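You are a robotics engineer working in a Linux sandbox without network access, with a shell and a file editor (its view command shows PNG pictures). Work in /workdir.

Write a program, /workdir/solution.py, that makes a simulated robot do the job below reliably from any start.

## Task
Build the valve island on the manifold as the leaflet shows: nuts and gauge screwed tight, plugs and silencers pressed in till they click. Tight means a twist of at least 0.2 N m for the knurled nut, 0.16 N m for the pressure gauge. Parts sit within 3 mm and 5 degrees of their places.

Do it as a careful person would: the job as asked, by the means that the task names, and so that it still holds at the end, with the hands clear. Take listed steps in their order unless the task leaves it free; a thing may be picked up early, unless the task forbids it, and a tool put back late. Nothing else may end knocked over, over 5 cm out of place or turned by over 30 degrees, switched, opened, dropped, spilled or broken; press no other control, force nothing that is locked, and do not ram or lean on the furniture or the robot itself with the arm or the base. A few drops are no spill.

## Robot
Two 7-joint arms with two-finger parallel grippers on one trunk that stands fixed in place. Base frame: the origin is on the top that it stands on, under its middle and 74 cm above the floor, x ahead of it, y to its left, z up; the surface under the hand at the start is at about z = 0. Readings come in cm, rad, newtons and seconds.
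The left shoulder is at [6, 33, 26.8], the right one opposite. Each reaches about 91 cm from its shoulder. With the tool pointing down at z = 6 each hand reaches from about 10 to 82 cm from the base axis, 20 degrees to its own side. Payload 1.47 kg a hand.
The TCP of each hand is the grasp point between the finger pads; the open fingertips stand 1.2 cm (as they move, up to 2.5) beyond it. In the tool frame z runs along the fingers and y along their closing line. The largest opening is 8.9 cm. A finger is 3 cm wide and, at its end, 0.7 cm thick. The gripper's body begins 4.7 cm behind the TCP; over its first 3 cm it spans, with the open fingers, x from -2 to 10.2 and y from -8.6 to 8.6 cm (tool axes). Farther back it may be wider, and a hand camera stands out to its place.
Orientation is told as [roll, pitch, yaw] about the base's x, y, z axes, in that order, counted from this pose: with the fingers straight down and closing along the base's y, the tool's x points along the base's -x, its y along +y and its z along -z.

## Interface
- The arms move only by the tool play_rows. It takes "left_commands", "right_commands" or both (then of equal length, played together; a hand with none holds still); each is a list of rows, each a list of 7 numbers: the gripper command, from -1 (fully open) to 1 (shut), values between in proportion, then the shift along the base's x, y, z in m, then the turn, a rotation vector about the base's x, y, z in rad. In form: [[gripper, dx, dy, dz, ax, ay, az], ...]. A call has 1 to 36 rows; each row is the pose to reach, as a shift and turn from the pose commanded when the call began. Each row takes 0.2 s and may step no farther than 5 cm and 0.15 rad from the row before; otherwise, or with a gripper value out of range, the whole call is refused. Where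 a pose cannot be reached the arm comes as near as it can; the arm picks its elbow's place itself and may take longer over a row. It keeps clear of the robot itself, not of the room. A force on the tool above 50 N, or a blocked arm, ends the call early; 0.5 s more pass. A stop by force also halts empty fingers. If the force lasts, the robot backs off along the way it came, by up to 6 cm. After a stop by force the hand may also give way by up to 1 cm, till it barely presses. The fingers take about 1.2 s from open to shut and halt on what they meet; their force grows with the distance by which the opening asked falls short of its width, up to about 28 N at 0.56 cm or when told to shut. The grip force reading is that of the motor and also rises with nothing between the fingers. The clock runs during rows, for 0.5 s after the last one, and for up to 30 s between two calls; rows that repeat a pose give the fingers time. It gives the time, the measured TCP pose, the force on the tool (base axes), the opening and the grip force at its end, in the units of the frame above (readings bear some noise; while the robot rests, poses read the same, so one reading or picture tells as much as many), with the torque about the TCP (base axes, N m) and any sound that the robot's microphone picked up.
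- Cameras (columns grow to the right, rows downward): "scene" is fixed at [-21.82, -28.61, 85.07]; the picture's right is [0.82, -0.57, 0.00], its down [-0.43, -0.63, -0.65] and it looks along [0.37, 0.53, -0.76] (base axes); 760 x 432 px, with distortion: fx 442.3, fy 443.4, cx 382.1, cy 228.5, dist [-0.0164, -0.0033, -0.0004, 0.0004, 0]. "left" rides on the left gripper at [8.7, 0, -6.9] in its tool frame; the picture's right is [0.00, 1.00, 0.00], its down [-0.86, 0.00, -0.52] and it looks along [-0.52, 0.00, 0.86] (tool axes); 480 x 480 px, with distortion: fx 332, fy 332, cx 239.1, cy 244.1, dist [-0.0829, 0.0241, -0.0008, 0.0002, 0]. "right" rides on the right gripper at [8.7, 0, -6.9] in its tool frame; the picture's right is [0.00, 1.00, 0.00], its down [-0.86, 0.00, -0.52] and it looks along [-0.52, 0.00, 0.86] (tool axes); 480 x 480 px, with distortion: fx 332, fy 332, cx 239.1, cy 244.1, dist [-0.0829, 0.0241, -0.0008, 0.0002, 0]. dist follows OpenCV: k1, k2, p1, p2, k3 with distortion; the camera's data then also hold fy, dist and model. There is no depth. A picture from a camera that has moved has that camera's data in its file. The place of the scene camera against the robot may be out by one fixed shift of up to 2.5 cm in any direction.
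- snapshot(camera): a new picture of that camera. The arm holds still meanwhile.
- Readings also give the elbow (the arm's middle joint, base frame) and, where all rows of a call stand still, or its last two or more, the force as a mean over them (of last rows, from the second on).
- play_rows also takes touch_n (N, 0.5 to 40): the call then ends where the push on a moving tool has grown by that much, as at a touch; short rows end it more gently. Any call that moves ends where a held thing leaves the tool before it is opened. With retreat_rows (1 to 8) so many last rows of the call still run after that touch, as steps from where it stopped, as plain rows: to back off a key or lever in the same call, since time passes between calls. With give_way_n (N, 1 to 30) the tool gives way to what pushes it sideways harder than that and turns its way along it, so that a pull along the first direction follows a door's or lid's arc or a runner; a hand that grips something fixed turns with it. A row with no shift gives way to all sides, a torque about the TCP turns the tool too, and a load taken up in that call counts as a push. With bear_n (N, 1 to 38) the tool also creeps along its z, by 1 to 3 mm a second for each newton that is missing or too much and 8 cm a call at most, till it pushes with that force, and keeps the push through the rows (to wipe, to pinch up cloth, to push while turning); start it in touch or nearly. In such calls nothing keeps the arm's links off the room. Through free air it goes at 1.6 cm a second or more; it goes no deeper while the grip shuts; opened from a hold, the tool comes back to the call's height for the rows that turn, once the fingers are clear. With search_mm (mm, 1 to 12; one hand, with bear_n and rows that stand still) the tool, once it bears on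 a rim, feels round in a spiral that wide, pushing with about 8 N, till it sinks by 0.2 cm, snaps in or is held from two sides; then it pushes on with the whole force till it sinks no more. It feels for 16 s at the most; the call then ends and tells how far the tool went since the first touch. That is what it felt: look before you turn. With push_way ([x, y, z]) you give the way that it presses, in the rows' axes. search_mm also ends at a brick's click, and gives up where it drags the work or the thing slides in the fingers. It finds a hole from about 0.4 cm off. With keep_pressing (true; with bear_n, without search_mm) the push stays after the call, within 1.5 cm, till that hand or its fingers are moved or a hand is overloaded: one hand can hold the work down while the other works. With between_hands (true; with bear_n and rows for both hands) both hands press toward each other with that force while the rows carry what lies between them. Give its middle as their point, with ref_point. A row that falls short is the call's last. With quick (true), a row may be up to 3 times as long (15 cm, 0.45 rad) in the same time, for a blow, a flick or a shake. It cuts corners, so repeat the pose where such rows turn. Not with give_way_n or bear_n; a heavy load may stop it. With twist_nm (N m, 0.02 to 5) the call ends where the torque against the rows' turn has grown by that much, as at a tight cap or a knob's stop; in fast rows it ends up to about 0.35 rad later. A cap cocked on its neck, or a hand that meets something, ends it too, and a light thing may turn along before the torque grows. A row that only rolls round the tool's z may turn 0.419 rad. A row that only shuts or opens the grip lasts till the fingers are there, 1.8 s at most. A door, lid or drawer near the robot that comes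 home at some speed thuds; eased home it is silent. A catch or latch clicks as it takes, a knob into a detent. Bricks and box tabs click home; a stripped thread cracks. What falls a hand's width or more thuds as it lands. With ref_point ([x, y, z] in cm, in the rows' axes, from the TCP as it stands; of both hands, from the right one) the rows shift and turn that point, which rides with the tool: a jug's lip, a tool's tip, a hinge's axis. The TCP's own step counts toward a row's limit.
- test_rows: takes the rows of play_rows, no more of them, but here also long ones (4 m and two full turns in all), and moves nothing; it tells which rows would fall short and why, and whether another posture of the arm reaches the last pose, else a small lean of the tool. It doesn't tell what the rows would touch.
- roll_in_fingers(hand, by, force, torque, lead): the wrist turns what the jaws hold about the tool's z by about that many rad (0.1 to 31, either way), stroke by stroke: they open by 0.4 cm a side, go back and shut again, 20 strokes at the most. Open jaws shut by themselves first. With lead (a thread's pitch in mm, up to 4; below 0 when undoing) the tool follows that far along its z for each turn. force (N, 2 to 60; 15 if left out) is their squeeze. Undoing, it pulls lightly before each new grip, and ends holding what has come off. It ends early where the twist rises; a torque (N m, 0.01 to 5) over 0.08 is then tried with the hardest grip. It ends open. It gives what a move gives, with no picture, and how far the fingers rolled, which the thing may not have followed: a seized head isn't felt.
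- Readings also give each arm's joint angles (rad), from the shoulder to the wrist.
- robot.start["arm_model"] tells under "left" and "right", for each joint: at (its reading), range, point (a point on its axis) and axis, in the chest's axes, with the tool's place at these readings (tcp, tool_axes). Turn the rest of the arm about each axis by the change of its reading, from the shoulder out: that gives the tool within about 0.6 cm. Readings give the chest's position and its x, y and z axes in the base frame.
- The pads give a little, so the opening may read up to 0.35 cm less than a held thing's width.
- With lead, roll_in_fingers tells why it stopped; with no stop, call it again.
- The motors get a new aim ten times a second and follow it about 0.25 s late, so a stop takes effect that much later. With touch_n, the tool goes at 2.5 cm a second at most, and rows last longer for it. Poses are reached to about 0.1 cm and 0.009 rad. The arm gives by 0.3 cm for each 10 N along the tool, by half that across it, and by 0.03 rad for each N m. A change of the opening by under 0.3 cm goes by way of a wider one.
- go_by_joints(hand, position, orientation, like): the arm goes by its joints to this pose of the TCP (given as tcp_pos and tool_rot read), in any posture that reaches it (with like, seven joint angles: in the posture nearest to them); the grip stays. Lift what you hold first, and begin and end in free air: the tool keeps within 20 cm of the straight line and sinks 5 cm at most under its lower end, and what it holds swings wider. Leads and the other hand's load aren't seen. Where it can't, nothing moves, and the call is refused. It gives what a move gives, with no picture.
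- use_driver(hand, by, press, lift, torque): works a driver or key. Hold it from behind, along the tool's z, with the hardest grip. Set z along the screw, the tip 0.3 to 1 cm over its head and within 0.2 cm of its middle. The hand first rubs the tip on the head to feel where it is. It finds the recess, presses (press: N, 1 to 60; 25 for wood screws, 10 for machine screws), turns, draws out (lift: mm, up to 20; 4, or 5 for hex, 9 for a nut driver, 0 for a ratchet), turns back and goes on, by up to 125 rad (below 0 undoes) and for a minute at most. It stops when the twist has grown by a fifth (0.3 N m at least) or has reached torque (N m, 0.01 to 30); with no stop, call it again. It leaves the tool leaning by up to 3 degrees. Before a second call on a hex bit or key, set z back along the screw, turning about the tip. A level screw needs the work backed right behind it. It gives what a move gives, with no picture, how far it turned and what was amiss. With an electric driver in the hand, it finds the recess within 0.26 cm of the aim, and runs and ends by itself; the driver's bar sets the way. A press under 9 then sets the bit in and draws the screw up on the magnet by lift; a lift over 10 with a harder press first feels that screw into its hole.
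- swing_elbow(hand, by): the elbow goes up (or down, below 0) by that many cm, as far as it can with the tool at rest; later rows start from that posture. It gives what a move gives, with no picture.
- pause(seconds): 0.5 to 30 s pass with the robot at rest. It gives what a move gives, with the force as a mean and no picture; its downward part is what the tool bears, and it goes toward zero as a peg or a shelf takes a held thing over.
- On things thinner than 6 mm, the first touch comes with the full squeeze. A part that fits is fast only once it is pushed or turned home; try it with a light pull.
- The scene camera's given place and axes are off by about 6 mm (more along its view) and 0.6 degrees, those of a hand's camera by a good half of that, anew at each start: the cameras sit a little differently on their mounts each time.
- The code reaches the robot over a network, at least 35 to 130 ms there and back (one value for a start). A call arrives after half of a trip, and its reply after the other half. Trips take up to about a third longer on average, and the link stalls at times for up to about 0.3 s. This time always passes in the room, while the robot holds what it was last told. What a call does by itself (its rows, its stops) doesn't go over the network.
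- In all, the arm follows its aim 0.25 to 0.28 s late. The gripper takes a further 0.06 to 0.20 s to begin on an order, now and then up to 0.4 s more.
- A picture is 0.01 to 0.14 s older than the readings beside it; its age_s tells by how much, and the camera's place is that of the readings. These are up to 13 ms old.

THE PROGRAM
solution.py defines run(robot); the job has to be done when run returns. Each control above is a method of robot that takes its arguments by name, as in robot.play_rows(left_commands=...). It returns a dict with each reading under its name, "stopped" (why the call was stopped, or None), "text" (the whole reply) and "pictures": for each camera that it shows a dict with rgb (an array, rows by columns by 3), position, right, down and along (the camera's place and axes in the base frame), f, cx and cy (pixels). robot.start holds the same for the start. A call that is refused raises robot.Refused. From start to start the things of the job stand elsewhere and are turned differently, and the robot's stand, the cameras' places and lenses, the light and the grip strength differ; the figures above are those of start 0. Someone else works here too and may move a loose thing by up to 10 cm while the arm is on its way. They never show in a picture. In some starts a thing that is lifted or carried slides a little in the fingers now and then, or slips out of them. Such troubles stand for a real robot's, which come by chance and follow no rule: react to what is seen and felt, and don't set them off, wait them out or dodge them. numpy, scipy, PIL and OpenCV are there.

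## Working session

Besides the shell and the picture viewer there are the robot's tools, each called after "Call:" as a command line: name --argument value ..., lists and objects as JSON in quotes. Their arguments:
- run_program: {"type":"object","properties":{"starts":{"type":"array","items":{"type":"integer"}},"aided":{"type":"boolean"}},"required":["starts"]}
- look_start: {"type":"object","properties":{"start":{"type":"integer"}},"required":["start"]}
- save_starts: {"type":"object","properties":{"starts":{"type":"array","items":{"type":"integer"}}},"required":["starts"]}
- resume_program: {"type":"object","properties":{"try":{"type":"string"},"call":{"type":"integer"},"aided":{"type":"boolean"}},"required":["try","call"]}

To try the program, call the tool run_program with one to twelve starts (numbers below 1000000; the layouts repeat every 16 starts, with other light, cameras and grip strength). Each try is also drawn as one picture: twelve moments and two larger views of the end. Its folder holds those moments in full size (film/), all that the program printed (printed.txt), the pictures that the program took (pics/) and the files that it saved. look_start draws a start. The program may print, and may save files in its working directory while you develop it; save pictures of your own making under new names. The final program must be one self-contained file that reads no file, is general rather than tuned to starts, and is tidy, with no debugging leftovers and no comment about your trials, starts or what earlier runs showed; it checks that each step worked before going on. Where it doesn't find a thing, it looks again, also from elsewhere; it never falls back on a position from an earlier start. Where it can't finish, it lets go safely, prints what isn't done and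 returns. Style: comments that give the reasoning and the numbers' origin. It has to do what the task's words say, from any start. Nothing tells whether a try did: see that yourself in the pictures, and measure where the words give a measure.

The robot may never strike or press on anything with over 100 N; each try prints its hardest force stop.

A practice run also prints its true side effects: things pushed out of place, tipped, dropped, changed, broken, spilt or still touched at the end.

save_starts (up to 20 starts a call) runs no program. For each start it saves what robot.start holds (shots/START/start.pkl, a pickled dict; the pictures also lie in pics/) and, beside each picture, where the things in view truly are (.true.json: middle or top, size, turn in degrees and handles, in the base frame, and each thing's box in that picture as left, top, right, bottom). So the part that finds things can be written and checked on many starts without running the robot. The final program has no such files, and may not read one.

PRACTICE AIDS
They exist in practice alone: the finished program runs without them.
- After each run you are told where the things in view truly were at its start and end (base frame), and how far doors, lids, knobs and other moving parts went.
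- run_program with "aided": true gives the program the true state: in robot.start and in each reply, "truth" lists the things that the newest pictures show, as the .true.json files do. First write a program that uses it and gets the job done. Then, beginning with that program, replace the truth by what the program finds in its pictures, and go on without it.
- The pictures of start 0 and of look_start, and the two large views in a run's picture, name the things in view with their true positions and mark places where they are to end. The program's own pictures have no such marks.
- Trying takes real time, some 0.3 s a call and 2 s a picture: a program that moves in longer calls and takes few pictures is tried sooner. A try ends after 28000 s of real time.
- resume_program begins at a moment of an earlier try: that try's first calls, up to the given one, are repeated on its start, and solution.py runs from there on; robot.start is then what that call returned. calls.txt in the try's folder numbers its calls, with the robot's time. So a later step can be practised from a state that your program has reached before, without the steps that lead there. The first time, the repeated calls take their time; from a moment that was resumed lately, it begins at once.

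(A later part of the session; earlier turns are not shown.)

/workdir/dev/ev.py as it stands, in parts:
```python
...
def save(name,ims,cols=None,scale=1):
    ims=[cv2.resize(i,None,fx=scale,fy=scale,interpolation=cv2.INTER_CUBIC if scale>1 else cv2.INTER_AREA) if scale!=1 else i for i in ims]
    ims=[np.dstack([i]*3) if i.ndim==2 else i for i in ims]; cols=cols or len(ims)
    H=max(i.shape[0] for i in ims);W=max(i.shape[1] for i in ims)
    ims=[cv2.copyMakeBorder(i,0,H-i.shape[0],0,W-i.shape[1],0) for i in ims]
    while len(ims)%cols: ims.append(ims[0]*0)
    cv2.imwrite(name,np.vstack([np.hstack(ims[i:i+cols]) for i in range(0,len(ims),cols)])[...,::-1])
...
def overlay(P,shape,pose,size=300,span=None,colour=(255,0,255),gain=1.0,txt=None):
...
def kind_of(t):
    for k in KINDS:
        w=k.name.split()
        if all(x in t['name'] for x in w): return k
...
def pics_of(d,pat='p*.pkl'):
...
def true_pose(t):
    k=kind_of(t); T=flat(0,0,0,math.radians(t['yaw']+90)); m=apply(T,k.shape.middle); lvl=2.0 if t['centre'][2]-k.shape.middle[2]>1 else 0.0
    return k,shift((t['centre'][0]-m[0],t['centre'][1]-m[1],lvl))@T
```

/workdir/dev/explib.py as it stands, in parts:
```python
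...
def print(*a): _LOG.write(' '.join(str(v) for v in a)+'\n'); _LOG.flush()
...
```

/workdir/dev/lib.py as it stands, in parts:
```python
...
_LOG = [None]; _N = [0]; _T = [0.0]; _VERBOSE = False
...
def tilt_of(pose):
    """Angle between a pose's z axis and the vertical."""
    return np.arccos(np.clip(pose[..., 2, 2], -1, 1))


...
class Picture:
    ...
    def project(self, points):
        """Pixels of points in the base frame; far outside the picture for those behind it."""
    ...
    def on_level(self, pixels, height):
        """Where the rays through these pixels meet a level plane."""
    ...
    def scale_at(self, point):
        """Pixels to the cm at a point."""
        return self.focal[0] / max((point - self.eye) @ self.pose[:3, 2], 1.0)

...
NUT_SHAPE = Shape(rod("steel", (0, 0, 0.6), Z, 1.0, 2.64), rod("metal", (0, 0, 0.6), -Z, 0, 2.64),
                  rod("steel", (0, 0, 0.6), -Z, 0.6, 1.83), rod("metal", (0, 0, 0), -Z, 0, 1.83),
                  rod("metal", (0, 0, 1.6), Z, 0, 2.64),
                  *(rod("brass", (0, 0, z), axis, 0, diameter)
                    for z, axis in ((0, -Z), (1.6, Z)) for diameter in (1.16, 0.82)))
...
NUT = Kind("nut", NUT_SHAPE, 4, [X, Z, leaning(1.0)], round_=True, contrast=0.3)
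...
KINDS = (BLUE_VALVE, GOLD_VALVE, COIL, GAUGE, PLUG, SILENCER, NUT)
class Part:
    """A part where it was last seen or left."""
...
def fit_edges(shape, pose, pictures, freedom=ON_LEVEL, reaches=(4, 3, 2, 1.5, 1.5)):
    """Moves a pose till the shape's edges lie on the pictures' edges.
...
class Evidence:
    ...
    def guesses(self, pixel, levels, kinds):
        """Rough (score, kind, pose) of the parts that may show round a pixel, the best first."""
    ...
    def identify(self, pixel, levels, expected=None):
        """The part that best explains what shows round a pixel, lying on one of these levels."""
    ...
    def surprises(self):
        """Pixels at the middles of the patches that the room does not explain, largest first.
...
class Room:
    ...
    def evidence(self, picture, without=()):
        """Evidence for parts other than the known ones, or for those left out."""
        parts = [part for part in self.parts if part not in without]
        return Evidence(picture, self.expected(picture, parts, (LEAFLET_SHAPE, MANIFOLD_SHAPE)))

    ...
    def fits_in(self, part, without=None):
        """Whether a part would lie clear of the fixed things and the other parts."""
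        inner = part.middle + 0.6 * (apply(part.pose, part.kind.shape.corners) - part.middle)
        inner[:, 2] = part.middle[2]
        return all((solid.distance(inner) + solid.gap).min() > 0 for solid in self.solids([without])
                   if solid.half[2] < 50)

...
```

View /tmp/v1.png

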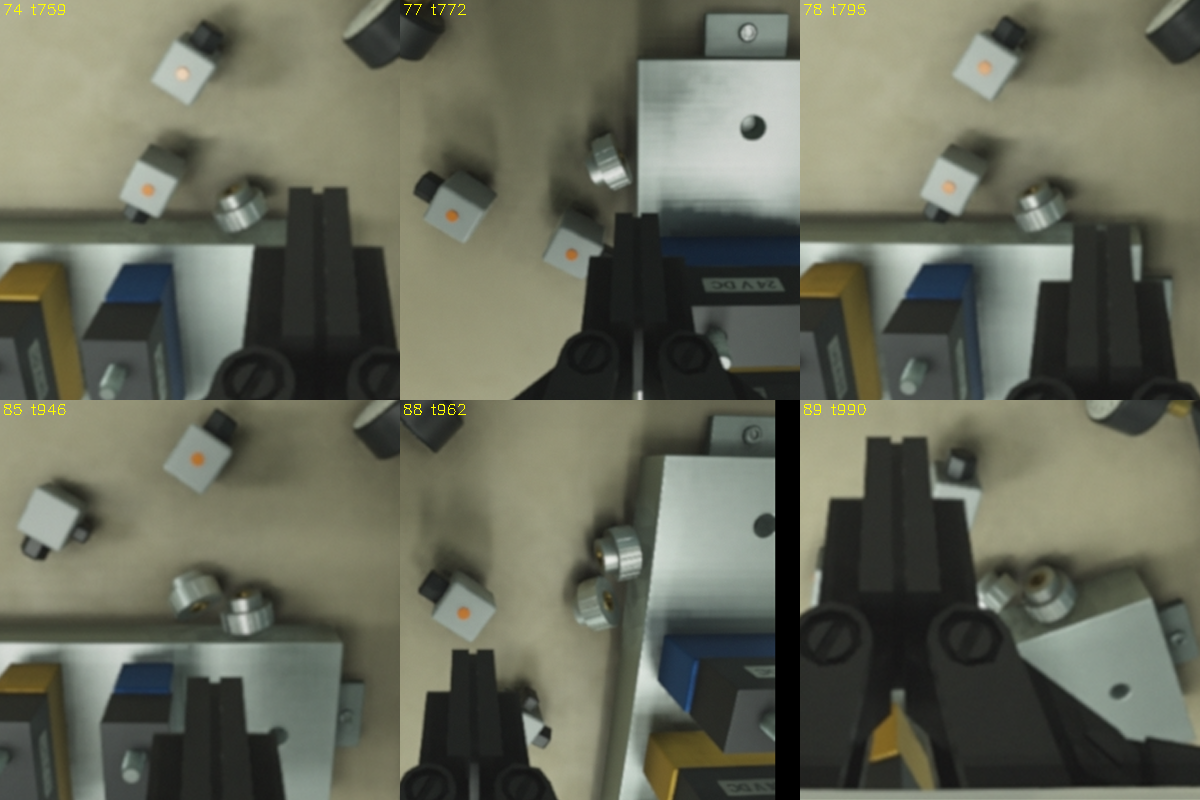

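```bash
cd /workdir; export OMP_NUM_THREADS=1 OPENBLAS_NUM_THREADS=1; awk '$1+0>=772 && $1+0<=796' runs/028_start15/log.txt | cut -c1-420; cat dev/src/32_colours.py; sed -n 1,200p dev/src/33_shapes.py
```

```text
 772.2      r go dq 0.03 [31.27, -33.29, 12.27] err [-0.02  0.03  0.  ] F [-0.2, 0.0, -0.9] Tz 0.00 op 0.01 23.20 q3,7 -0.02 1.95  
 772.2    picture 77 right look
 772.2    gone silencer [ 32.64 -33.7    2.23] 0.92 1.00 None
 772.2    hunch nut [ 31.49 -33.92   0.8 ] 8.45 0 [ 32.48 -33.84   1.32]
 772.2    shove nut [ 32.48 -33.84   1.32] right cost 15.2 w0.0 3.0 at [ 36.23 -35.49   6.78] lean 60 open 0.0 q [ 0.61  0.09  0.    2.48 -0.8   1.41 -0.46] | 3.0 at [ 37.99 -37.26   6.78] lean 60 open 0.0 q [ 0.54  0.11  0.    2.47 -0.85  1.38 -0.49] | 3.0 at [ 39.75 -39.03   6.78] lean 60 open 0.0 q [ 0.47  0.12  0.    2.45 -0.9   1.35 -0.51]
 781.9      r go dq 0.07 [36.22, -32.0, 12.29] err [-0.02  0.04 -0.02] F [0.0, 0.2, 0.3] Tz -0.02 op 0.01 23.10 q3,7 0.07 -0.46  
 784.1      r rows8 {'touch_n': 6} [36.19, -35.48, 10.36] err [-0.04  0.01  0.08] F [-0.7, 0.0, -0.1] Tz -0.02 op 0.01 22.70 q3,7 0.03 -0.43  
 787.1      r rows12 {'touch_n': 6} [36.25, -35.48, 6.8] err [0.02 0.01 0.02] F [0.1, 0.5, 0.6] Tz 0.03 op 0.01 22.60 q3,7 -0.07 -0.36  
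 789.8      r rows11 {'touch_n': 8} [39.75, -39.01, 6.76] err [-0.    0.02 -0.02] F [0.5, -0.2, 0.4] Tz 0.03 op 0.01 22.40 q3,7 -0.14 -0.41  
 790.6      r rows1  [39.11, -38.47, 6.76] err [-0.08 -0.01 -0.02] F [0.6, 0.4, 0.4] Tz -0.02 op 0.01 22.70 q3,7 -0.13 -0.41  
 791.8      r rows3  [39.09, -38.43, 10.33] err [-0.1   0.03  0.05] F [-0.1, 0.0, -0.1] Tz 0.00 op 0.01 22.20 q3,7 -0.12 -0.48  
 792.8      r rows2  [39.15, -34.95, 12.28] err [-0.05  0.06 -0.03] F [-1.3, -1.1, 0.3] Tz 0.00 op 0.01 22.60 q3,7 -0.07 -0.51  
 794.8      r go dq 0.01 [36.5, -36.87, 18.5] err [ 0.02  0.02 -0.02] F [-0.8, -0.6, -0.4] Tz -0.01 op 0.01 22.80 q3,7 -0.01 -0.17  
 794.8    picture 78 right look
 794.8    plan nut [ 34.69 -57.33   2.8 ] tilt 0 sharp 18 direct right cost 0.6 w2.5 0.2 at [ 34.69 -57.33   5.14] lean 0 open 3.7 q [-0.7  -0.17  0.    2.52 -0.    0.79 -0.32] | 0.2 at [ 28.43 -12.63  11.74] lean 0 open 3.3 q [ 0.74 -0.53  0.    2.68 -0.    0.99 -0.04]
# --------------------------------------------------------------------------------------
# Colours, measured on the things' faces as they turn toward and away from the light
# --------------------------------------------------------------------------------------
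# Lightness, yellowness and greenness of each material against the table: (mean, spread).
MATERIALS = {
    "table": ((0.0, 0.0, 0.0), (0.10, 0.018, 0.012)),
    "paper": ((0.2, -0.13, -0.04), (0.22, 0.035, 0.02)),
    "plate": ((-0.4, -0.28, -0.03), (0.2, 0.04, 0.02)),
    "metal": ((0.22, -0.185, -0.033), (0.3, 0.06, 0.028)),
    "steel": ((-0.6, -0.23, -0.03), (0.28, 0.045, 0.018)),
    "white": ((0.22, -0.138, -0.03), (0.28, 0.028, 0.02)),
    "label": ((-0.25, -0.08, -0.005), (0.28, 0.04, 0.013)),
    "grey": ((-0.08, -0.16, -0.02), (0.33, 0.055, 0.017)),
    "black": ((-0.58, -0.15, -0.037), (0.28, 0.065, 0.018)),
    "hole": ((-1.0, -0.2, -0.07), (0.24, 0.3, 0.05)),
    "gold": ((-0.15, 0.56, 0.155), (0.32, 0.18, 0.07)),
    "brass": ((-0.3, 0.16, 0.04), (0.42, 0.14, 0.04)),
    "blue": ((-0.35, -0.82, -0.02), (0.3, 0.29, 0.045)),
    "navy": ((-0.5, -0.36, -0.06), (0.25, 0.18, 0.025)),
    "orange": ((0.0, 0.5, -0.02), (0.18, 0.3, 0.055)),
}
SHADE = ((-0.35, -0.015, 0.0), (0.25, 0.025, 0.015))  # darkens a surface but hardly tints it
# Glossy parts and labels turn pale where they face a lamp, and a nut's rim mirrors the table.
GLARE = {"gold": ((0.3, 0.15, 0.02), (0.15, 0.15, 0.05)),
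         "label": ((0.25, -0.17, -0.035), (0.15, 0.03, 0.015)),
         "black": ((0.0, -0.17, -0.04), (0.2, 0.04, 0.015)),
         "steel": ((-0.3, -0.045, -0.005), (0.15, 0.03, 0.01))}
# In any light a hole is darker than the face round it and a label lighter, by 0.25 or more.
STANDS_OUT = {"hole": -1, "label": 1}
MATERIAL = {name: index for index, name in enumerate(MATERIALS)}
UNKNOWN = len(MATERIALS)


def colour_cost(colours, mean, spread):
    """Minus the log likelihood of each colour, with long tails."""
    off = (colours - np.float32(mean)) / np.float32(spread)
    return 4 * np.log1p(np.einsum("...i,...i", off, off) / 8) + float(np.log(spread).sum())


def ground_cost(colours):
    """The same for an even surface that the colours are relative to, in light or in shade."""
    return np.minimum(colour_cost(colours, *MATERIALS["table"]), colour_cost(colours, *SHADE) + 0.5)


def material_cost(colours, name):
    cost = colour_cost(colours, *MATERIALS[name])
    return np.minimum(cost, colour_cost(colours, *GLARE[name]) + 2) if name in GLARE else cost


def local_colour(colours, likely, usual):
    """How the colour of a broad surface drifts over the picture, from where it likely shows."""
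    small, likely = colours[2::4, 2::4], likely[2::4, 2::4]
    nearby = np.broadcast_to(usual, small.shape)
    for spread in ((0.6, 0.04, 0.04), (0.3, 0.03, 0.03)):
        weight = likely * np.exp(-0.5 * (((small - nearby) / spread) ** 2).sum(-1))
        weighted = np.dstack([weight[..., None] * (small - usual), weight])
        total = cv2.GaussianBlur(weighted, (0, 0), 6)
        nearby = usual + total[..., :3] / (total[..., 3:] + 0.1)  # a faint likeness draws little
    return cv2.resize(nearby.astype(np.float32), colours.shape[1::-1])


# --------------------------------------------------------------------------------------
# What the things look like. All sizes are measured off close, calibrated pictures.
# --------------------------------------------------------------------------------------
class Prism:
    """A convex piece of a thing: a polygon drawn out along the z axis of a pose."""

    def __init__(self, material, pose, polygon, length, rounding=0.0):
        self.material, self.length, self.rounding = material, length, rounding
        self.base, self.axis = pose[:3, 3], pose[:3, 2]
        bottom = apply(pose, np.column_stack([polygon, np.zeros(len(polygon))]))
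        top = bottom + length * self.axis
        self.corners = np.vstack([bottom, top])
        self.round = len(polygon) > 8
        along = np.roll(bottom, -1, 0) - bottom
        sides = unit(np.cross(along, self.axis))
        # An edge: its start, its run, the normals of its two faces, and whether it is sharp.
        self.edges = []
        for low, high, run, side, last in zip(bottom, top, along, sides, np.roll(sides, 1, 0)):
            self.edges.append((high, run, self.axis, side if length else self.axis, True))
            if length:
                self.edges.append((low, run, -self.axis, side, True))
                self.edges.append((low, high - low, last, side, not self.round))


def rod(material, base, axis, length, diameter, sides=28, rounding=0.0):
    angles = 2 * math.pi * np.arange(sides) / sides
    polygon = diameter / 2 * np.column_stack([np.cos(angles), np.sin(angles)])
    return Prism(material, pointing(axis, base), polygon, length, rounding)


def block(material, base, axis, length, width, depth, rounding=0.0):
    polygon = np.array([(-1, -1), (1, -1), (1, 1), (-1, 1)]) * (width / 2, depth / 2)
    return Prism(material, pointing(axis, base), polygon, length, rounding)


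class Shape:
    """A body, and pieces or flat marks that stand on its faces or on one another."""

    def __init__(self, *prisms, spacing=0.25):
        self.prisms = prisms
        self.materials = np.array([MATERIAL[prism.material] for prism in prisms])
        self.marks = np.array([not prism.length and np.ptp(prism.corners, axis=0).max() < 1.5
                               for prism in prisms])
        self.corners = np.vstack([prism.corners for prism in prisms])
        # About the most that each material can show of itself, in cm2: a body seen across an
        # edge shows 1.4 of its largest side, and a disc 0.8 of its square.
        sides = [np.sort(np.ptp(prism.corners, axis=0))[1:].prod() * (1.4 if prism.length else 0.8)
                 for prism in prisms]
        self.areas = np.bincount(self.materials, sides, UNKNOWN)
        self.middle = (self.corners.min(0) + self.corners.max(0)) / 2
        self.radius = np.linalg.norm(self.corners - self.middle, axis=1).max()
        self.long = self.radius > 3  # of the parts, the valves and the coils
        rows = []
        for index, prism in enumerate(prisms):
            for start, run, one, other, sharp in prism.edges:
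                length = np.linalg.norm(run)
                count = math.ceil(length / spacing)
                for part in (np.arange(count) + 0.5) / count:
                    rows.append((start + part * run, run / length, one, other, sharp,
                                 prism.rounding, length / count, index))
        (self.points, self.runs, self.normals, self.other_normals, self.sharp, self.roundings,
         self.lengths, self.owners) = (np.array(column) for column in zip(*rows))
        # A large thing may reach behind the camera, so its outline needs points all along.
        large = self.radius > 10
        outlines = [np.vstack([prism.corners, self.points[(self.owners == index) & large]])
                    for index, prism in enumerate(prisms)]
        self.outlines, self.first = np.vstack(outlines), np.cumsum([0] + [len(o) for o in outlines])

    def materials_at(self, pose):
        """Polished metal is light where it faces up and dark where it faces sideways."""
        metal, steel = MATERIAL["metal"], MATERIAL["steel"]
        swapped = np.isin(self.materials, (metal, steel)) & (abs(pose[2, 2]) < 0.2)
        return np.where(swapped, metal + steel - self.materials, self.materials)

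    def order(self, eye):
        """The prisms from back to front, for an eye given in the shape's own frame."""
        rest = range(1, len(self.prisms))
        front = [i for i in rest if (eye - self.prisms[i].base) @ self.prisms[i].axis > 0]
        return [i for i in reversed(rest) if i not in front and self.prisms[i].length] + [0] + front

    def paint(self, canvas, pose, picture, values, corner=(0, 0), scale=1.0):
        """Paints each prism's value where it shows. The canvas may be a scaled cut-out."""
        points = apply(pose, self.outlines)
        ahead = (points - picture.eye) @ picture.pose[:3, 2] > 0.5
        pixels = np.round((picture.project(points) - corner) * scale * 8).astype(np.int32)
        for i in self.order(apply(inverse(pose), picture.eye)):
            own = slice(*self.first[i:i + 2])
            if ahead[own].any():
                hull = cv2.convexHull(pixels[own][ahead[own]])
                cv2.fillConvexPoly(canvas, hull, int(values[i]), shift=3)  # in eighths of a pixel

    def edges(self, pose, picture):
        """Points on the edges that the picture should show, their directions and lengths."""
        eye = apply(inverse(pose), picture.eye)
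        sight = unit(eye - self.points)
        one, other = ((normals * sight).sum(1) > 0
                      for normals in (self.normals, self.other_normals))
        outline = one != other
        # A rounded edge shows where the sight grazes it, or else halfway round.
        corner = self.normals + self.other_normals
        corner /= (corner * self.normals).sum(1, keepdims=True)
        grazed = unit(np.cross(self.runs, sight))
        grazed *= np.sign((grazed * corner).sum(1, keepdims=True))
        outward = np.where(outline[:, None], grazed, unit(corner))
        points = apply(pose, self.points + self.roundings[:, None] * (outward - corner))
        order = self.order(eye)
        depth = np.zeros(len(self.prisms), int)
        depth[order] = 1 + np.arange(len(order))
        canvas = np.zeros_like(picture.clear)
        self.paint(canvas, pose, picture, depth)
        pixels = picture.project(points)
        keep = (outline | (one & self.sharp)) & picture.shows(pixels)
        keep &= sample(canvas, np.round(pixels)) <= depth[self.owners]
        return points[keep], self.runs[keep] @ pose[:3, :3].T, self.lengths[keep]


# A part's frame: upright as it is fitted, the origin under its body, x away from the robot.
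def valve_shape(colour):
    return Shape(block(colour, (0, 0, 0), Z, 2.98, 8.36, 2.56, rounding=0.07),
                 rod("hole", (2.4, 0, 2.98), Z, 0, 0.92), rod("hole", (2.4, 0, 0), -Z, 0, 0.92),
                 rod("hole", (-2.6, 0, 0), -Z, 0, 0.85),
                 rod("grey", (0.4, 0, 2.98), Z, 0.42, 0.46),
                 *(rod("black", (-4.18, 0, z), -X, 0.46, 0.87) for z in (0.8, 2.2)))


COIL_SHAPE = Shape(block("black", (0, 0, 0), Z, 2.75, 7.58, 2.79),
                   rod("hole", (2.2, 0, 2.75), Z, 0, 0.86), rod("hole", (2.2, 0, 0), -Z, 0, 0.86),
                   block("hole", (-2.4, 0, 2.75), Z, 0, 0.88, 1.27),
                   *(block("label", (1.0, y, 1.475), y * Y, 0, 0.96, 3.05) for y in (-1.42, 1.42)))
PLUG_SHAPE = Shape(block("grey", (0, 0, 0.78), Z, 2.39, 2.4, 2.2, rounding=0.19),
                   block("black", (0, 0, 0.78), -Z, 0.78, 0.75, 1.15),
                   rod("black", (-1.2, 0, 2.0), -X, 1.07, 1.39, sides=6),
                   rod("orange", (0, 0, 3.17), Z, 0, 0.58))
NUT_SHAPE = Shape(rod("steel", (0, 0, 0.6), Z, 1.0, 2.64), rod("metal", (0, 0, 0.6), -Z, 0, 2.64),
                  rod("steel", (0, 0, 0.6), -Z, 0.6, 1.83), rod("metal", (0, 0, 0), -Z, 0, 1.83),
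                  rod("metal", (0, 0, 1.6), Z, 0, 2.64),
                  *(rod("brass", (0, 0, z), axis, 0, diameter)
                    for z, axis in ((0, -Z), (1.6, Z)) for diameter in (1.16, 0.82)))
SILENCER_SHAPE = Shape(rod("white", (0, 0, 1.73), Z, 2.45, 1.6),
                       rod("white", (0, 0, 4.18), Z, 0.28, 1.34),
                       rod("navy", (0, 0, 1.73), -Z, 0.35, 1.6),
                       rod("navy", (0, 0, 1.38), -Z, 1.38, 0.74))
GAUGE_SHAPE = Shape(rod("black", (0, 0, 1.92), Z, 1.96, 4.2, rounding=0.17),
                    rod("white", (0, 0, 3.88), Z, 0, 3.88),
                    rod("brass", (0, 0, 1.92), -Z, 0.72, 1.4),
                    rod("brass", (0, 0, 1.2), -Z, 1.2, 0.96))

# The manifold's frame: the origin under the middle of its ports, y toward the silencers' end.
MANIFOLD_TOP = 2.8
STATIONS = (8.4, 2.8, -2.8, -8.4)
STUD_X, STUD_TOP = 2.4, 9.8
PORTS = [(x, y) for y in STATIONS for x in (-1.2, 0, 1.2)]
SILENCER_HOLES = [(2.6, 14.8), (-2.6, 14.8)]
GAUGE_HOLE = (0, -15.0)
MANIFOLD_SHAPE = Shape(block("metal", (0, -0.2, 0), Z, MANIFOLD_TOP, 10.4, 35.6),
                       *(block("metal", (0, y - 0.2, 0.3), y * Y, 2.4, 0.6, 3.8)
                         for y in (-17.8, 17.8)),
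                       *(rod("steel", (STUD_X, y, MANIFOLD_TOP), Z, 7.0, 0.8) for y in STATIONS),
                       *(rod("steel", (x, y, MANIFOLD_TOP), Z, 0, 1.1)
                         for x, y in PORTS + SILENCER_HOLES + [GAUGE_HOLE]), spacing=1.0)
PLATE_TOP = 2.0  # of the plate on which small parts are laid out
PIN_ROW = (-8.1, -2.7, 2.7, 8.1)
PLATE_SHAPE = Shape(block("black", (0, 0, 0), Z, PLATE_TOP, 19.0, 21.0),
                    block("plate", (0, 0, PLATE_TOP), Z, 0, 19.0, 21.0), spacing=1.0)
CARD = turn(Y, 0.52)  # the leaflet leans back from its lower edge
LEAFLET_SHAPE = Shape(Prism("paper", frame(X, Z, -Y, (0, 21.3, 0)),
                            np.array([(0, 0), (19.3, 0), 30.2 * CARD[::2, 2]]), 42.6), spacing=1.5)
```

```bash
cd /workdir; cat /tmp/k4.py; cat dev/src/30_picture.py dev/src/38_edges.py
```

```text
# replay of the survey's seeing on saved pictures
import sys; sys.path.insert(0,'/workdir/dev')
from ev import *
from multiprocessing import Pool
import io
def work(d):
    cv2.setNumThreads(1); lib._LOG[0]=io.StringIO(); t=time.time()
    st=pickle.load(open(d+'/start.pkl','rb')); F=Stub(); F.start=st; c=Cell(F); R=c.room; H={h.name:h for h in c.hands}
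    fs=[f for f in sorted(glob.glob(d+'/p[0-9]*.pkl'))]
    n=0
    while 'over' in fs[n] and n<6: n+=1
    over=fs[:n]; cal=[f for f in fs if 'cal' in f]; views=[]; sight=[]
    m0={h.name:h.mount for h in c.hands}
    for f in over:
        P=load(f,m0); h=H[P.hand]; h.balance(P); R.map_table(P); views.append((h,P)); found=find_ports(P)
        if found is not None: sight.append((found[0],(h.name,P,*found[1:])))
    if not sight: return d[-2:]+' no ports'
    c.calibrate(sight,views); c.find_fixtures(views)
    if R.leaflet is None or R.plate is None: return d[-2:]+' NO FIXTURE '+str([l for l in lib._LOG[0].getvalue().split('\n') if 'fixture' in l])[:300]
    if os.path.exists(d+'/room.pkl'):
        r=pickle.load(open(d+'/room.pkl','rb')); R.manifold=r[0]
        for h in c.hands: h.mount=r[6][h.name]
        for h,P in views: P.pose=P.tool@h.mount
    for f in cal:
        P=load(f,{h.name:h.mount for h in c.hands}); H[P.hand].balance(P); views.append((H[P.hand],P))
    c.find_fixtures(views)
    for h,P in views: log("pic",os.path.basename(P.f)); P.hide(P.hidden); h.balance(P); R.observe(P)
    Ps=[P for _,P in views]; L=lib._LOG[0].getvalue(); open('/tmp/obs%s.txt'%d.split('start')[1],'w').write(L)
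    cc=[x for x in compare(R.parts,[t for t in all_truth(Ps)]) if not (x.startswith('extra') and x.split()[1] in('silencer','gauge') and x.endswith('t0'))]
    sup=[l.split()[3] for l in L.split('\n') if 'fixture support' in l]
    return '%s %.0fs leaf %s %.2f sup %s %s %s'%(d.split('start')[1],time.time()-t,R.leaflet[:2,3]-R.manifold[:2,3],yaw_of(R.leaflet),sup,[sum(p.kind is k for p in R.parts) for k in KINDS],cc)
if __name__=='__main__':
    D=sorted(sum([glob.glob('/workdir/runs/'+a) for a in sys.argv[1:]],[]))
    print('\n'.join(Pool(2).map(work,D,1)))
# --------------------------------------------------------------------------------------
# Pictures
# --------------------------------------------------------------------------------------
# Logarithms of red, green and blue to lightness, yellowness and greenness.
OPPONENTS = np.array([[1 / 3, 1, -0.5], [1 / 3, 0, 1], [1 / 3, -1, -0.5]], np.float32)

# The corners of a solid that just encloses the ball of radius 1.
BALL = 1.13 * unit([corner for corner in itertools.product((-1, 0, 1), repeat=3) if any(corner)])


def camera_pose(data):
    pose = frame(data["right"], data["down"], data["along"], data["position"])
    pose[:3, :3] = Rotation.from_matrix(pose[:3, :3]).as_matrix()
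    return pose


def sample(image, pixels):
    """An image's values between its pixels."""
    pixels = np.asarray(pixels, np.float32)
    rows = pixels if pixels.ndim == 3 else pixels.reshape(1, -1, 2)
    values = cv2.remap(image, rows, None, cv2.INTER_LINEAR, borderMode=cv2.BORDER_REPLICATE)
    return values.reshape(pixels.shape[:-1] + image.shape[2:])


class Picture:
    """A hand camera's picture, its pose and lens, and the pixels that the robot leaves clear."""

    def __init__(self, data, tool, mount):
        self.rgb, self.tool, self.pose = data["rgb"], tool, tool @ mount
        self.focal = np.array([data["f"], data.get("fy", data["f"])])
        self.centre = np.array([data["cx"], data["cy"]])
        self.distortion = np.array(data.get("dist", np.zeros(5)), float)
        self.clear = np.zeros(self.rgb.shape[:2], np.uint8)
        self.clear[2:-30, 2:-2] = 1  # the gripper's body shows in the last rows
        self.hidden = None
        # In logarithms a contrast is the same in light and in shade; the 20 keeps grain down.
        self.tones = np.log(self.rgb.astype(np.float32) + 20)

    @property
    def eye(self):
        return self.pose[:3, 3]

    def project(self, points):
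        """Pixels of points in the base frame; far outside the picture for those behind it."""
        own = (np.asarray(points) - self.eye) @ self.pose[:3, :3]
        depth = np.maximum(own[..., 2], 1e-3)
        x, y = own[..., 0] / depth, own[..., 1] / depth
        r2 = np.minimum(x * x + y * y, 2.0)  # the lens formula folds back beyond the picture
        k1, k2, p1, p2, k3 = self.distortion
        radial = 1 + r2 * (k1 + r2 * (k2 + r2 * k3))
        bent = np.stack([x * radial + 2 * p1 * x * y + p2 * (r2 + 2 * x * x),
                         y * radial + 2 * p2 * x * y + p1 * (r2 + 2 * y * y)], -1)
        return np.clip(self.centre + self.focal * bent, -2e4, 2e4)

    def on_level(self, pixels, height):
        """Where the rays through these pixels meet a level plane."""
        pixels = np.asarray(pixels, float)
        lens = np.array([[self.focal[0], 0, self.centre[0]], [0, self.focal[1], self.centre[1]],
                         [0, 0, 1]])
        straight = cv2.undistortPoints(pixels.reshape(-1, 1, 2), lens, self.distortion)[:, 0]
        rays = np.column_stack([straight, np.ones(len(straight))]) @ self.pose[:3, :3].T
        points = self.eye + rays * ((height - self.eye[2]) / np.minimum(rays[:, 2:], -1e-3))
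        return points.reshape(pixels.shape[:-1] + (3,))

    def ground(self):
        """For each fourth pixel, the point of the table's plane that it looks at."""
        height, width = self.clear.shape
        pixels = np.dstack(np.meshgrid(np.arange(2, width, 4), np.arange(2, height, 4)))
        return self.on_level(pixels, 0)

    def level_view(self, low, high, height, step):
        """Pixels that show a grid (x down, y across) on a level plane, and the grid's points."""
        x, y = np.meshgrid(*(np.arange(a, b, step) for a, b in zip(low, high)), indexing="ij")
        points = np.stack([x, y, np.full_like(x, height)], -1).astype(np.float32)
        return self.project(points), points

    def shows(self, pixels):
        return sample(self.clear, pixels) > 0

    def scale_at(self, point):
        """Pixels to the cm at a point."""
        return self.focal[0] / max((point - self.eye) @ self.pose[:3, 2], 1.0)

    @property
    def pixel_size(self):
        """Cm to the pixel at the picture's middle, at the height of the parts."""
        return 1 / self.scale_at(self.on_level(self.centre, 2.0))

    def hide(self, balls):
        """Marks the pixels behind some balls (rows of x, y, z and radius) as not clear."""
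        self.hidden = balls
        corners = balls[:, None, :3] + balls[:, None, 3:] * BALL
        depths = (corners - self.eye) @ self.pose[:3, 2]
        for outline, depth in zip(self.project(corners), depths):
            if (depth > 1.0).sum() > 13:
                hull = cv2.convexHull(np.round(outline[depth > 1.0]).astype(np.int32))
                cv2.fillConvexPoly(self.clear, hull, 0)

    def balance(self, expected, last):
        """Takes all colours relative to the table's nearby, which rids them of the camera's
        cast and exposure and of broad shadows, and rates them as each material.

        `expected` tells what each pixel should show. Returns the table's colour; where too
        little of it shows, that is the `last` one of this camera.
        """
        colours = cv2.GaussianBlur(self.tones, (0, 0), 0.7) @ OPPONENTS
        on_table, on_plate = ((expected == MATERIAL[name]) & (self.clear > 0)
                              for name in ("table", "plate"))
        table = last
        if on_table.mean() > 0.04 or last is None:
            # The table is the yellowest of the broad surfaces: close in on it from that side.
            chosen = colours[on_table if on_table.any() else ~on_table][::16]
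            table = chosen[np.argsort(chosen[:, 1])[int(0.7 * len(chosen))]]
            for _ in range(4):
                table = np.median(chosen[np.abs(chosen - table)[:, 1] < 0.07], 0)
        self.colours = colours - local_colour(colours, on_table, table)
        self.costs = np.dstack([material_cost(self.colours, name).astype(np.float16)
                                for name in MATERIALS])
        self.costs[..., MATERIAL["table"]] = ground_cost(self.colours)
        if on_plate.sum() > 400:  # a nut is often only a little lighter than the plate next to it
            plate = local_colour(colours, on_plate, np.median(colours[on_plate], 0))
            self.costs[..., MATERIAL["plate"]] = ground_cost(colours - plate)
        return table


# --------------------------------------------------------------------------------------
# Fitting a shape's edges to pictures, which gives its pose to a fraction of a pixel
# --------------------------------------------------------------------------------------
ON_LEVEL = np.diag([1.0, 1.0, 0, 0, 0, 0.3])[[0, 1, 5]]  # what a thing at rest is free to do


def find_edges(picture, points, runs, reach):
    """Seeks the clearest edge within `reach` pixels across each point of a model's edge.

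    Returns the directions searched, how far off the edges are, and how clear (0 to 1).
    """
    pixels = picture.project(points)
    along = unit(picture.project(points + 0.01 * runs) - pixels)
    across = along[:, ::-1] * (1, -1)
    steps = np.arange(-reach - 1.5, reach + 1.6, 0.5)
    line = pixels[:, None] + steps[:, None] * across[:, None]
    colours = sum(sample(picture.tones, line + side * along[:, None])
                  for side in (-1.2, 0, 1.2)) / 3
    slope = np.linalg.norm(colours[:, 4:] - colours[:, :-4], axis=-1)
    before, here, after, steps = slope[:, :-2], slope[:, 1:-1], slope[:, 2:], steps[3:-3]
    peaks = (here >= before) & (here > after)
    merit = peaks * np.sqrt(here) * np.exp(-0.5 * (steps / reach) ** 2)
    best = np.arange(len(points)), merit.argmax(1)
    bend = np.maximum(2 * here[best] - before[best] - after[best], 1e-6)
    offsets = steps[best[1]] + 0.25 * np.clip((after[best] - before[best]) / bend, -1, 1)
    # Grain alone makes steps of 4 % in the colours; one of 20 % is an edge beyond doubt.
    return across, offsets, peaks[best] * np.clip((here[best] - 0.04) / 0.16, 0, 1)


def fit_edges(shape, pose, pictures, freedom=ON_LEVEL, reaches=(4, 3, 2, 1.5, 1.5)):
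    """Moves a pose till the shape's edges lie on the pictures' edges.

    Each row of `freedom` is a likely shift and turn (base axes, about the shape's middle).
    Returns the pose and the share of the edges that the pictures confirm.
    """
    total, support = np.zeros(len(freedom)), 0.0
    for reach in reaches:
        middle, rows = apply(pose, shape.middle), []
        for picture in pictures:
            points, runs, lengths = shape.edges(pose, picture)
            if len(points):
                across, offsets, clear = find_edges(picture, points, runs, reach)
                motions = freedom[:, None, :3] + np.cross(freedom[:, None, 3:], points - middle)
                flows = (picture.project(points + 0.01 * motions) - picture.project(points)) / 0.01
                spans = np.linalg.norm(picture.project(points + lengths[:, None] * runs)
                                       - picture.project(points), axis=1)
                rows.append(((flows * across).sum(-1).T, offsets, clear, spans))
        if not rows:
            return pose, 0.0
        rates, offsets, clear, spans = (np.concatenate(column) for column in zip(*rows))
        step = np.zeros(len(freedom))
        for tolerance in reach * np.array([0.7, 0.45, 0.3, 0.3]):
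            misfit = offsets - rates @ step
            # Errors are shared along an edge: 10 pixels of it count as one reading.
            weights = clear * spans / 10 / (1 + (misfit / tolerance) ** 2) ** 2 / 0.4 ** 2
            step = np.linalg.solve(rates.T @ (weights[:, None] * rates) + np.eye(len(freedom)),
                                   rates.T @ (weights * offsets) - total)
        total += step
        change = step @ freedom
        pose = shift(change[:3]) @ turn_about(middle, change[3:]) @ pose
        support = np.average(clear * (np.abs(offsets - rates @ step) < 0.9), weights=spans + 1e-9)
    return pose, support
```

```bash
cd /workdir; export OMP_NUM_THREADS=1 OPENBLAS_NUM_THREADS=1; cat > /tmp/v2.py <<'E'
import sys; sys.path.insert(0,'/workdir/dev')
from ev import *
d=sys.argv[1]; nums=[int(x) for x in sys.argv[2].split(',')]; pt=np.array(eval(sys.argv[3]),float)
R,Ps=pics_of(d,','.join('p%03d_*'%n for n in nums)); lib._VERBOSE=True; lib._LOG[0]=sys.stdout; ims=[]
for P in Ps:
    print('==',P.f)
    R.parts=[]
    for t in P.truth:
        if kind_of(t) and t['tilt']<2 and np.linalg.norm(np.array(t['centre'])-pt)>1.5 and t['centre'][2]<4:
            k,T=true_pose(t); R.parts.append(Part(k,T,12))
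    E=R.evidence(P); px=P.project(pt)
    print('surprises',[np.round(P.on_level(s,1.3),1) for s in E.surprises()[:6]], 'density',P.scale_at(pt))
    s=min(E.surprises(),key=lambda s:np.linalg.norm(s-px))
    print([(round(a),k.name,round(math.degrees(tilt_of(T)))) for a,k,T in E.guesses(s,[0.0],KINDS)[:14]])
    f=E.identify(s,[0.0]); print('->',f and (f.kind.name,f.middle,R.fits_in(f)))
    g=E.guesses(s,[0.0],[NUT])
    for a,k,T in g[:3]:
        T2,sup=fit_edges(NUT_SHAPE,T,[P],reaches=(4,3,2,1.5,1.5)); ims.append(overlay(P,NUT_SHAPE,T2,size=260,span=2.5*P.scale_at(pt),txt='%.2f t%.0f'%(sup,math.degrees(tilt_of(T2)))))
    half=2.5*P.scale_at(pt); sc=130/half; M=np.array([[sc,0,130-sc*px[0]],[0,sc,130-sc*px[1]]])
    pal=np.array([(200,190,120),(255,255,255),(60,60,120),(200,200,255),(90,90,90),(255,255,200),(160,160,100),(150,150,150),(20,20,20),(0,0,0),(255,200,0),(180,130,20),(0,0,255),(0,0,120),(255,120,0)],np.uint8)
    lab=pal[P.costs.argmin(-1)]; lab[~E.known]=(255,0,255)
    ims.append(cv2.warpAffine(lab,M,(260,260),flags=cv2.INTER_NEAREST))
save('/tmp/v2.png',ims,4)
E
python /tmp/v2.py runs/028_start15 74,77,78 '(32.7,-33.8,1.3)' | cut -c1-330
```

```text
== runs/028_start15/p074_look.pkl
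surprises [array([ 41.5, -41.5,   1.3]), array([ 16.9, -19.4,   1.3]), array([ 17. , -12.9,   1.3]), array([ 32.6, -34.1,   1.3]), array([ 18.3, -25.8,   1.3])] density 11.048047204882641
[(1262, 'plug', 0), (1249, 'plug', 0), (1192, 'plug', 0), (1032, 'plug', 180), (1019, 'plug', 36), (1005, 'plug', 43), (999, 'plug', 90), (996, 'plug', 180), (992, 'plug', 36), (979, 'plug', 43), (971, 'plug', 36), (970, 'plug', 90), (968, 'plug', 90), (962, 'plug', 90)]
   0.0       guess plug [ 32.03 -34.17   0.  ] yaw 26.9 tilt 0.0 total 7.98 mean 2.27 share 0.42 sup 0.31 merit 1514.87
   0.0       guess plug [ 32.22 -34.24   0.  ] yaw -61.7 tilt 0.0 total 6.93 mean 1.70 share 0.48 sup 0.33 merit 1643.14
   0.0       guess plug [ 31.9  -33.98   0.  ] yaw 84.5 tilt 0.0 total 7.75 mean 2.39 share 0.37 sup 0.26 merit 1293.44
   0.0       guess plug [ 31.59 -34.16   3.17] yaw 10.3 tilt 180.0 total 8.41 mean 2.51 share 0.44 sup 0.28 merit 1397.67
   0.0       guess plug [ 32.43 -34.73   0.28] yaw -43.9 tilt 36.1 total 8.21 mean 2.94 share 0.36 sup 0.23 merit 1025.82
   0.0       guess plug [ 31.12 -32.91   0.26] yaw -60.5 tilt 43.0 total 8.14 mean 2.54 share 0.37 sup 0.24 merit 1112.10
   0.0       guess plug [ 31.07 -32.08   1.2 ] yaw -83.8 tilt 90.0 total 7.77 mean 3.15 share 0.31 sup 0.22 merit 916.17
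   0.0       guess plug [ 31.71 -33.91   3.17] yaw -65.2 tilt 180.0 total 7.78 mean 2.20 share 0.43 sup 0.28 merit 1392.66
   0.0       guess plug [ 32.55 -34.16   0.28] yaw -0.5 tilt 36.1 total 8.16 mean 3.16 share 0.36 sup 0.31 merit 1375.45
   0.0       guess plug [ 30.88 -35.43   0.26] yaw 55.2 tilt 43.0 total 8.17 mean 2.74 share 0.33 sup 0.29 merit 1357.71
   0.0       guess plug [ 32.31 -33.29   0.28] yaw 55.0 tilt 36.1 total 8.24 mean 2.87 share 0.33 sup 0.31 merit 1344.34
   0.0       guess plug [ 30.94 -32.27   1.1 ] yaw 20.4 tilt 90.0 total 7.35 mean 2.16 share 0.40 sup 0.35 merit 1510.85
-> None
== runs/028_start15/p077_look.pkl
surprises [array([ 42.8, -40.9,   1.3]), array([ 18.8, -24.4,   1.3]), array([ 32.6, -33.7,   1.3]), array([ 41. , -42.4,   1.3]), array([ 19.1, -18.2,   1.3])] density 15.389171548273165
[(3175, 'plug', 0), (3139, 'plug', 0), (3067, 'plug', 90), (3029, 'silencer', 0), (2946, 'plug', 43), (2878, 'plug', 90), (2868, 'plug', 90), (2865, 'plug', 36), (2857, 'gauge', 53), (2841, 'plug', 90), (2795, 'gauge', 53), (2682, 'plug', 90), (2681, 'plug', 90), (2673, 'plug', 90)]
   0.0       guess plug [ 31.99 -34.29   0.  ] yaw -18.0 tilt 0.0 total 6.44 mean 1.69 share 0.76 sup 0.14 merit 543.14
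   0.0       guess plug [ 31.9  -34.54   0.  ] yaw 41.1 tilt 0.0 total 7.31 mean 1.67 share 0.76 sup 0.19 merit 1344.50
   0.0       guess plug [ 31.48 -35.91   1.1 ] yaw -17.3 tilt 90.0 total 12.88 mean 1.90 share 0.77 sup 0.18 merit 2391.61
   0.0       guess silencer [ 32.39 -34.39   0.  ] yaw -0.1 tilt 0.0 total 8.99 mean 2.44 share 1.00 sup 0.29 merit 3171.27
   0.0       guess plug [ 30.95 -35.44   0.26] yaw 45.3 tilt 43.0 total 9.34 mean 1.86 share 0.87 sup 0.25 merit 2948.64
   0.0       guess plug [ 30.73 -32.89   1.1 ] yaw 45.3 tilt 90.0 total 10.85 mean 1.67 share 0.77 sup 0.18 merit 1943.99
   0.0       guess plug [ 30.04 -34.08   2.27] yaw 168.1 tilt 90.0 total 11.59 mean 1.91 share 0.80 sup 0.11 merit 1845.38
   0.0       guess plug [ 32.81 -34.53   0.28] yaw -11.7 tilt 36.1 total 12.55 mean 2.02 share 0.75 sup 0.18 merit 2461.83
   0.0       guess gauge [ 30.61 -36.47   0.51] yaw 78.0 tilt 52.7 total 10.93 mean 1.79 share 0.48 sup 0.18 merit 2094.29
   0.0       guess plug [ 30.41 -35.91   2.27] yaw -136.1 tilt 90.0 total 10.95 mean 1.82 share 0.80 sup 0.19 merit 2350.42
   0.0       guess gauge [ 29.65 -35.83   0.51] yaw 48.0 tilt 52.7 total 10.95 mean 1.67 share 0.51 sup 0.17 merit 1945.54
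   0.0       guess plug [ 33.45 -33.25   1.1 ] yaw -59.9 tilt 90.0 total 11.68 mean 1.77 share 0.76 sup 0.17 merit 1912.47
-> None
== runs/028_start15/p078_look.pkl
surprises [array([ 41.7, -41.6,   1.3]), array([ 17.2, -19.6,   1.3]), array([ 17.3, -13.1,   1.3]), array([ 18. , -26.5,   1.3]), array([ 32.5, -34. ,   1.3])] density 11.53159082952577
[(1661, 'plug', 0), (1614, 'plug', 0), (1562, 'plug', 0), (1337, 'plug', 180), (1304, 'plug', 180), (1296, 'plug', 36), (1282, 'plug', 90), (1282, 'plug', 90), (1278, 'plug', 36), (1256, 'plug', 43), (1254, 'plug', 43), (1253, 'plug', 90), (1242, 'plug', 180), (1219, 'plug', 90)]
   0.0       guess plug [ 31.89 -34.1    0.  ] yaw 4.9 tilt 0.0 total 9.95 mean 2.83 share 0.46 sup 0.28 merit 1818.74
   0.0       guess plug [ 32.08 -33.97   0.  ] yaw -64.7 tilt 0.0 total 9.32 mean 2.31 share 0.48 sup 0.29 merit 1876.44
   0.0       guess plug [ 31.96 -34.04   0.  ] yaw 69.1 tilt 0.0 total 9.20 mean 2.59 share 0.42 sup 0.27 merit 1656.78
   0.0       guess plug [ 31.79 -34.18   3.17] yaw 20.1 tilt 180.0 total 9.89 mean 2.45 share 0.53 sup 0.39 merit 2487.55
   0.0       guess plug [ 31.55 -34.02   3.17] yaw -79.0 tilt 180.0 total 9.73 mean 2.77 share 0.43 sup 0.23 merit 1345.62
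   0.0       guess plug [ 32.8  -33.81   0.28] yaw 27.9 tilt 36.1 total 9.93 mean 2.51 share 0.50 sup 0.27 merit 1547.28
   0.0       guess plug [ 31.57 -35.9    1.1 ] yaw 3.2 tilt 90.0 total 10.43 mean 2.73 share 0.42 sup 0.29 merit 1750.27
   0.0       guess plug [ 31.52 -35.93   1.2 ] yaw 87.7 tilt 90.0 total 9.54 mean 2.55 share 0.49 sup 0.24 merit 1467.98
   0.0       guess plug [ 32.31 -34.54   0.28] yaw -52.6 tilt 36.1 total 9.29 mean 2.89 share 0.41 sup 0.22 merit 1173.97
   0.0       guess plug [ 31.07 -32.91   0.26] yaw -59.7 tilt 43.0 total 9.02 mean 2.64 share 0.42 sup 0.19 merit 970.37
   0.0       guess plug [ 31.1  -35.59   0.26] yaw 62.3 tilt 43.0 total 8.81 mean 2.40 share 0.43 sup 0.29 merit 1601.49
   0.0       guess plug [ 31.74 -35.9    2.27] yaw -91.9 tilt 90.0 total 9.09 mean 2.93 share 0.38 sup 0.23 merit 1259.02
-> ('plug', array([ 31.29, -34.36,   1.59]), False)
```

View /tmp/v2.png

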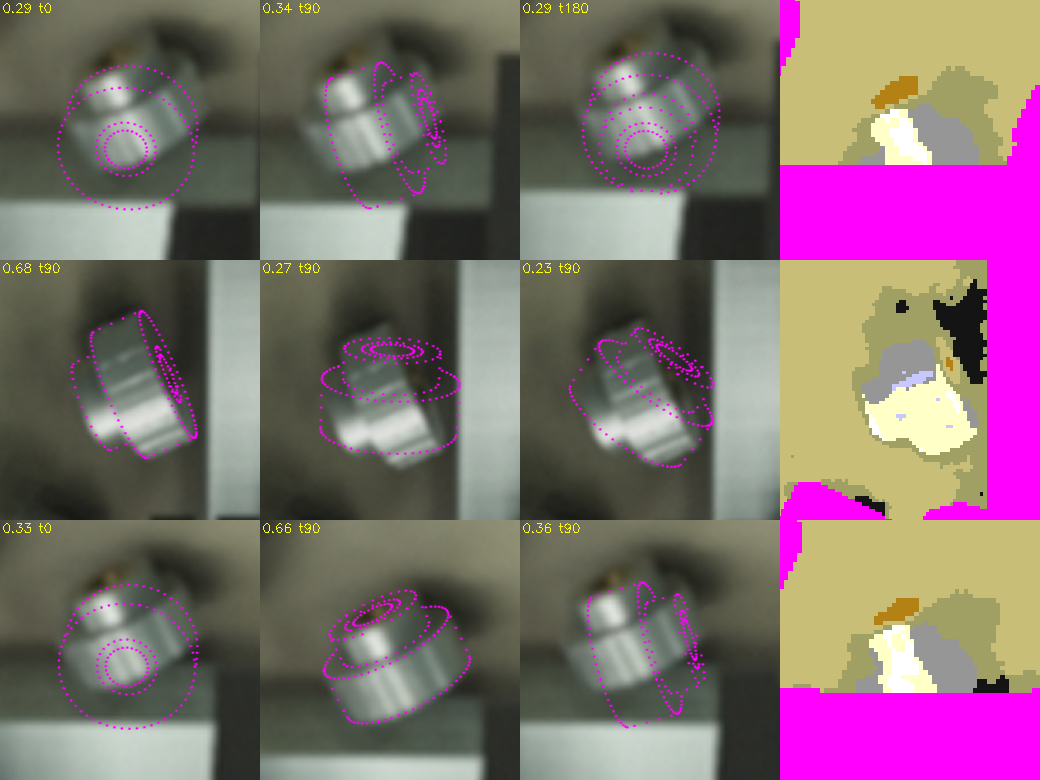

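```bash
cd /workdir; export OMP_NUM_THREADS=1 OPENBLAS_NUM_THREADS=1; for s in 6 2; do echo == $s; grep -nE "DROP|GAVEUP|TROUBLE|hunch|shove|SEAT |picture.*look" runs/028_start$s/log.txt | cut -c1-130 | awk -F: '{print $2 $3}' | grep -B22 -m1 GAVEUP; done
```

```text
== 6
1266.7    picture 94 right look
1269.5    picture 95 right look
1275.2    picture 96 right look
1291.1    picture 97 left look
1329.3 TROUBLE the plug has slipped out of the fingers
1330.5    picture 100 right look
1333.2    picture 101 right look
1343.5    picture 102 right look
1429.0 SEAT plug of station 3
1457.3 DROP plug from [-22.5    2.83  11.27] at [-4.12  6.48 20.24]
1458.8 TROUBLE the plug has slipped out of the fingers
1460.3    picture 111 left look
1536.0 SEAT plug of station 4
1580.8    picture 126 left look
1580.8    hunch plug [  9.98 -21.2    1.59] 7.48 0 None
1580.8 TROUBLE no loose plug is to be seen
1624.8    picture 135 right look
1624.8    hunch plug [  2.62 -46.24   1.59] 7.33 0 None
1624.8 TROUBLE no loose plug is to be seen
1666.3    picture 144 left look
1666.3    hunch plug [50.07 24.64  1.59] 7.29 0 None
1666.3 TROUBLE no loose plug is to be seen
1666.3 GAVEUP plug of station 4
== 2
1553.8 TROUBLE the fingers shut to 3.9 cm on the coil
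1579.5 DROP coil from [10.12  5.05 11.39] at [ 2.06 -5.85 17.62]
1581.2 TROUBLE the coil has slipped out of the fingers
1586.5    picture 155 right look
1590.7    picture 156 right look
1596.2    picture 157 right look
1614.0 TROUBLE the top of the coil of station 4 was -1.2 cm off its height
1621.2    picture 158 right look
1625.8    picture 159 right look
1643.1 TROUBLE the top of the coil of station 4 was -1.2 cm off its height
1649.5    picture 160 right look
1652.9    picture 161 right look
1660.8    picture 162 right look
1664.4    picture 163 right look
1664.4    hunch coil [ 31.92 -23.79   1.38] 17.54 0 None
1703.8    picture 172 right look
1703.8    hunch coil [ 30.48 -29.46   1.42] 10.67 0 [ 33.11 -27.9    1.38]
1703.8    shove coil [ 33.11 -27.9    1.38] right cost 11.0 w0.0 0.7 at [ 33.04 -24.93   4.64] lean 0 open 0.0 q [ 0.29 -0.5 
1715.7 TROUBLE the hand was stopped on its way to the coil
1757.0    picture 181 right look
1757.0    hunch coil [ 32.1  -31.62   1.38] 4.44 0 None
1757.0 TROUBLE no loose coil is to be seen
1757.0 GAVEUP coil of station 4
```

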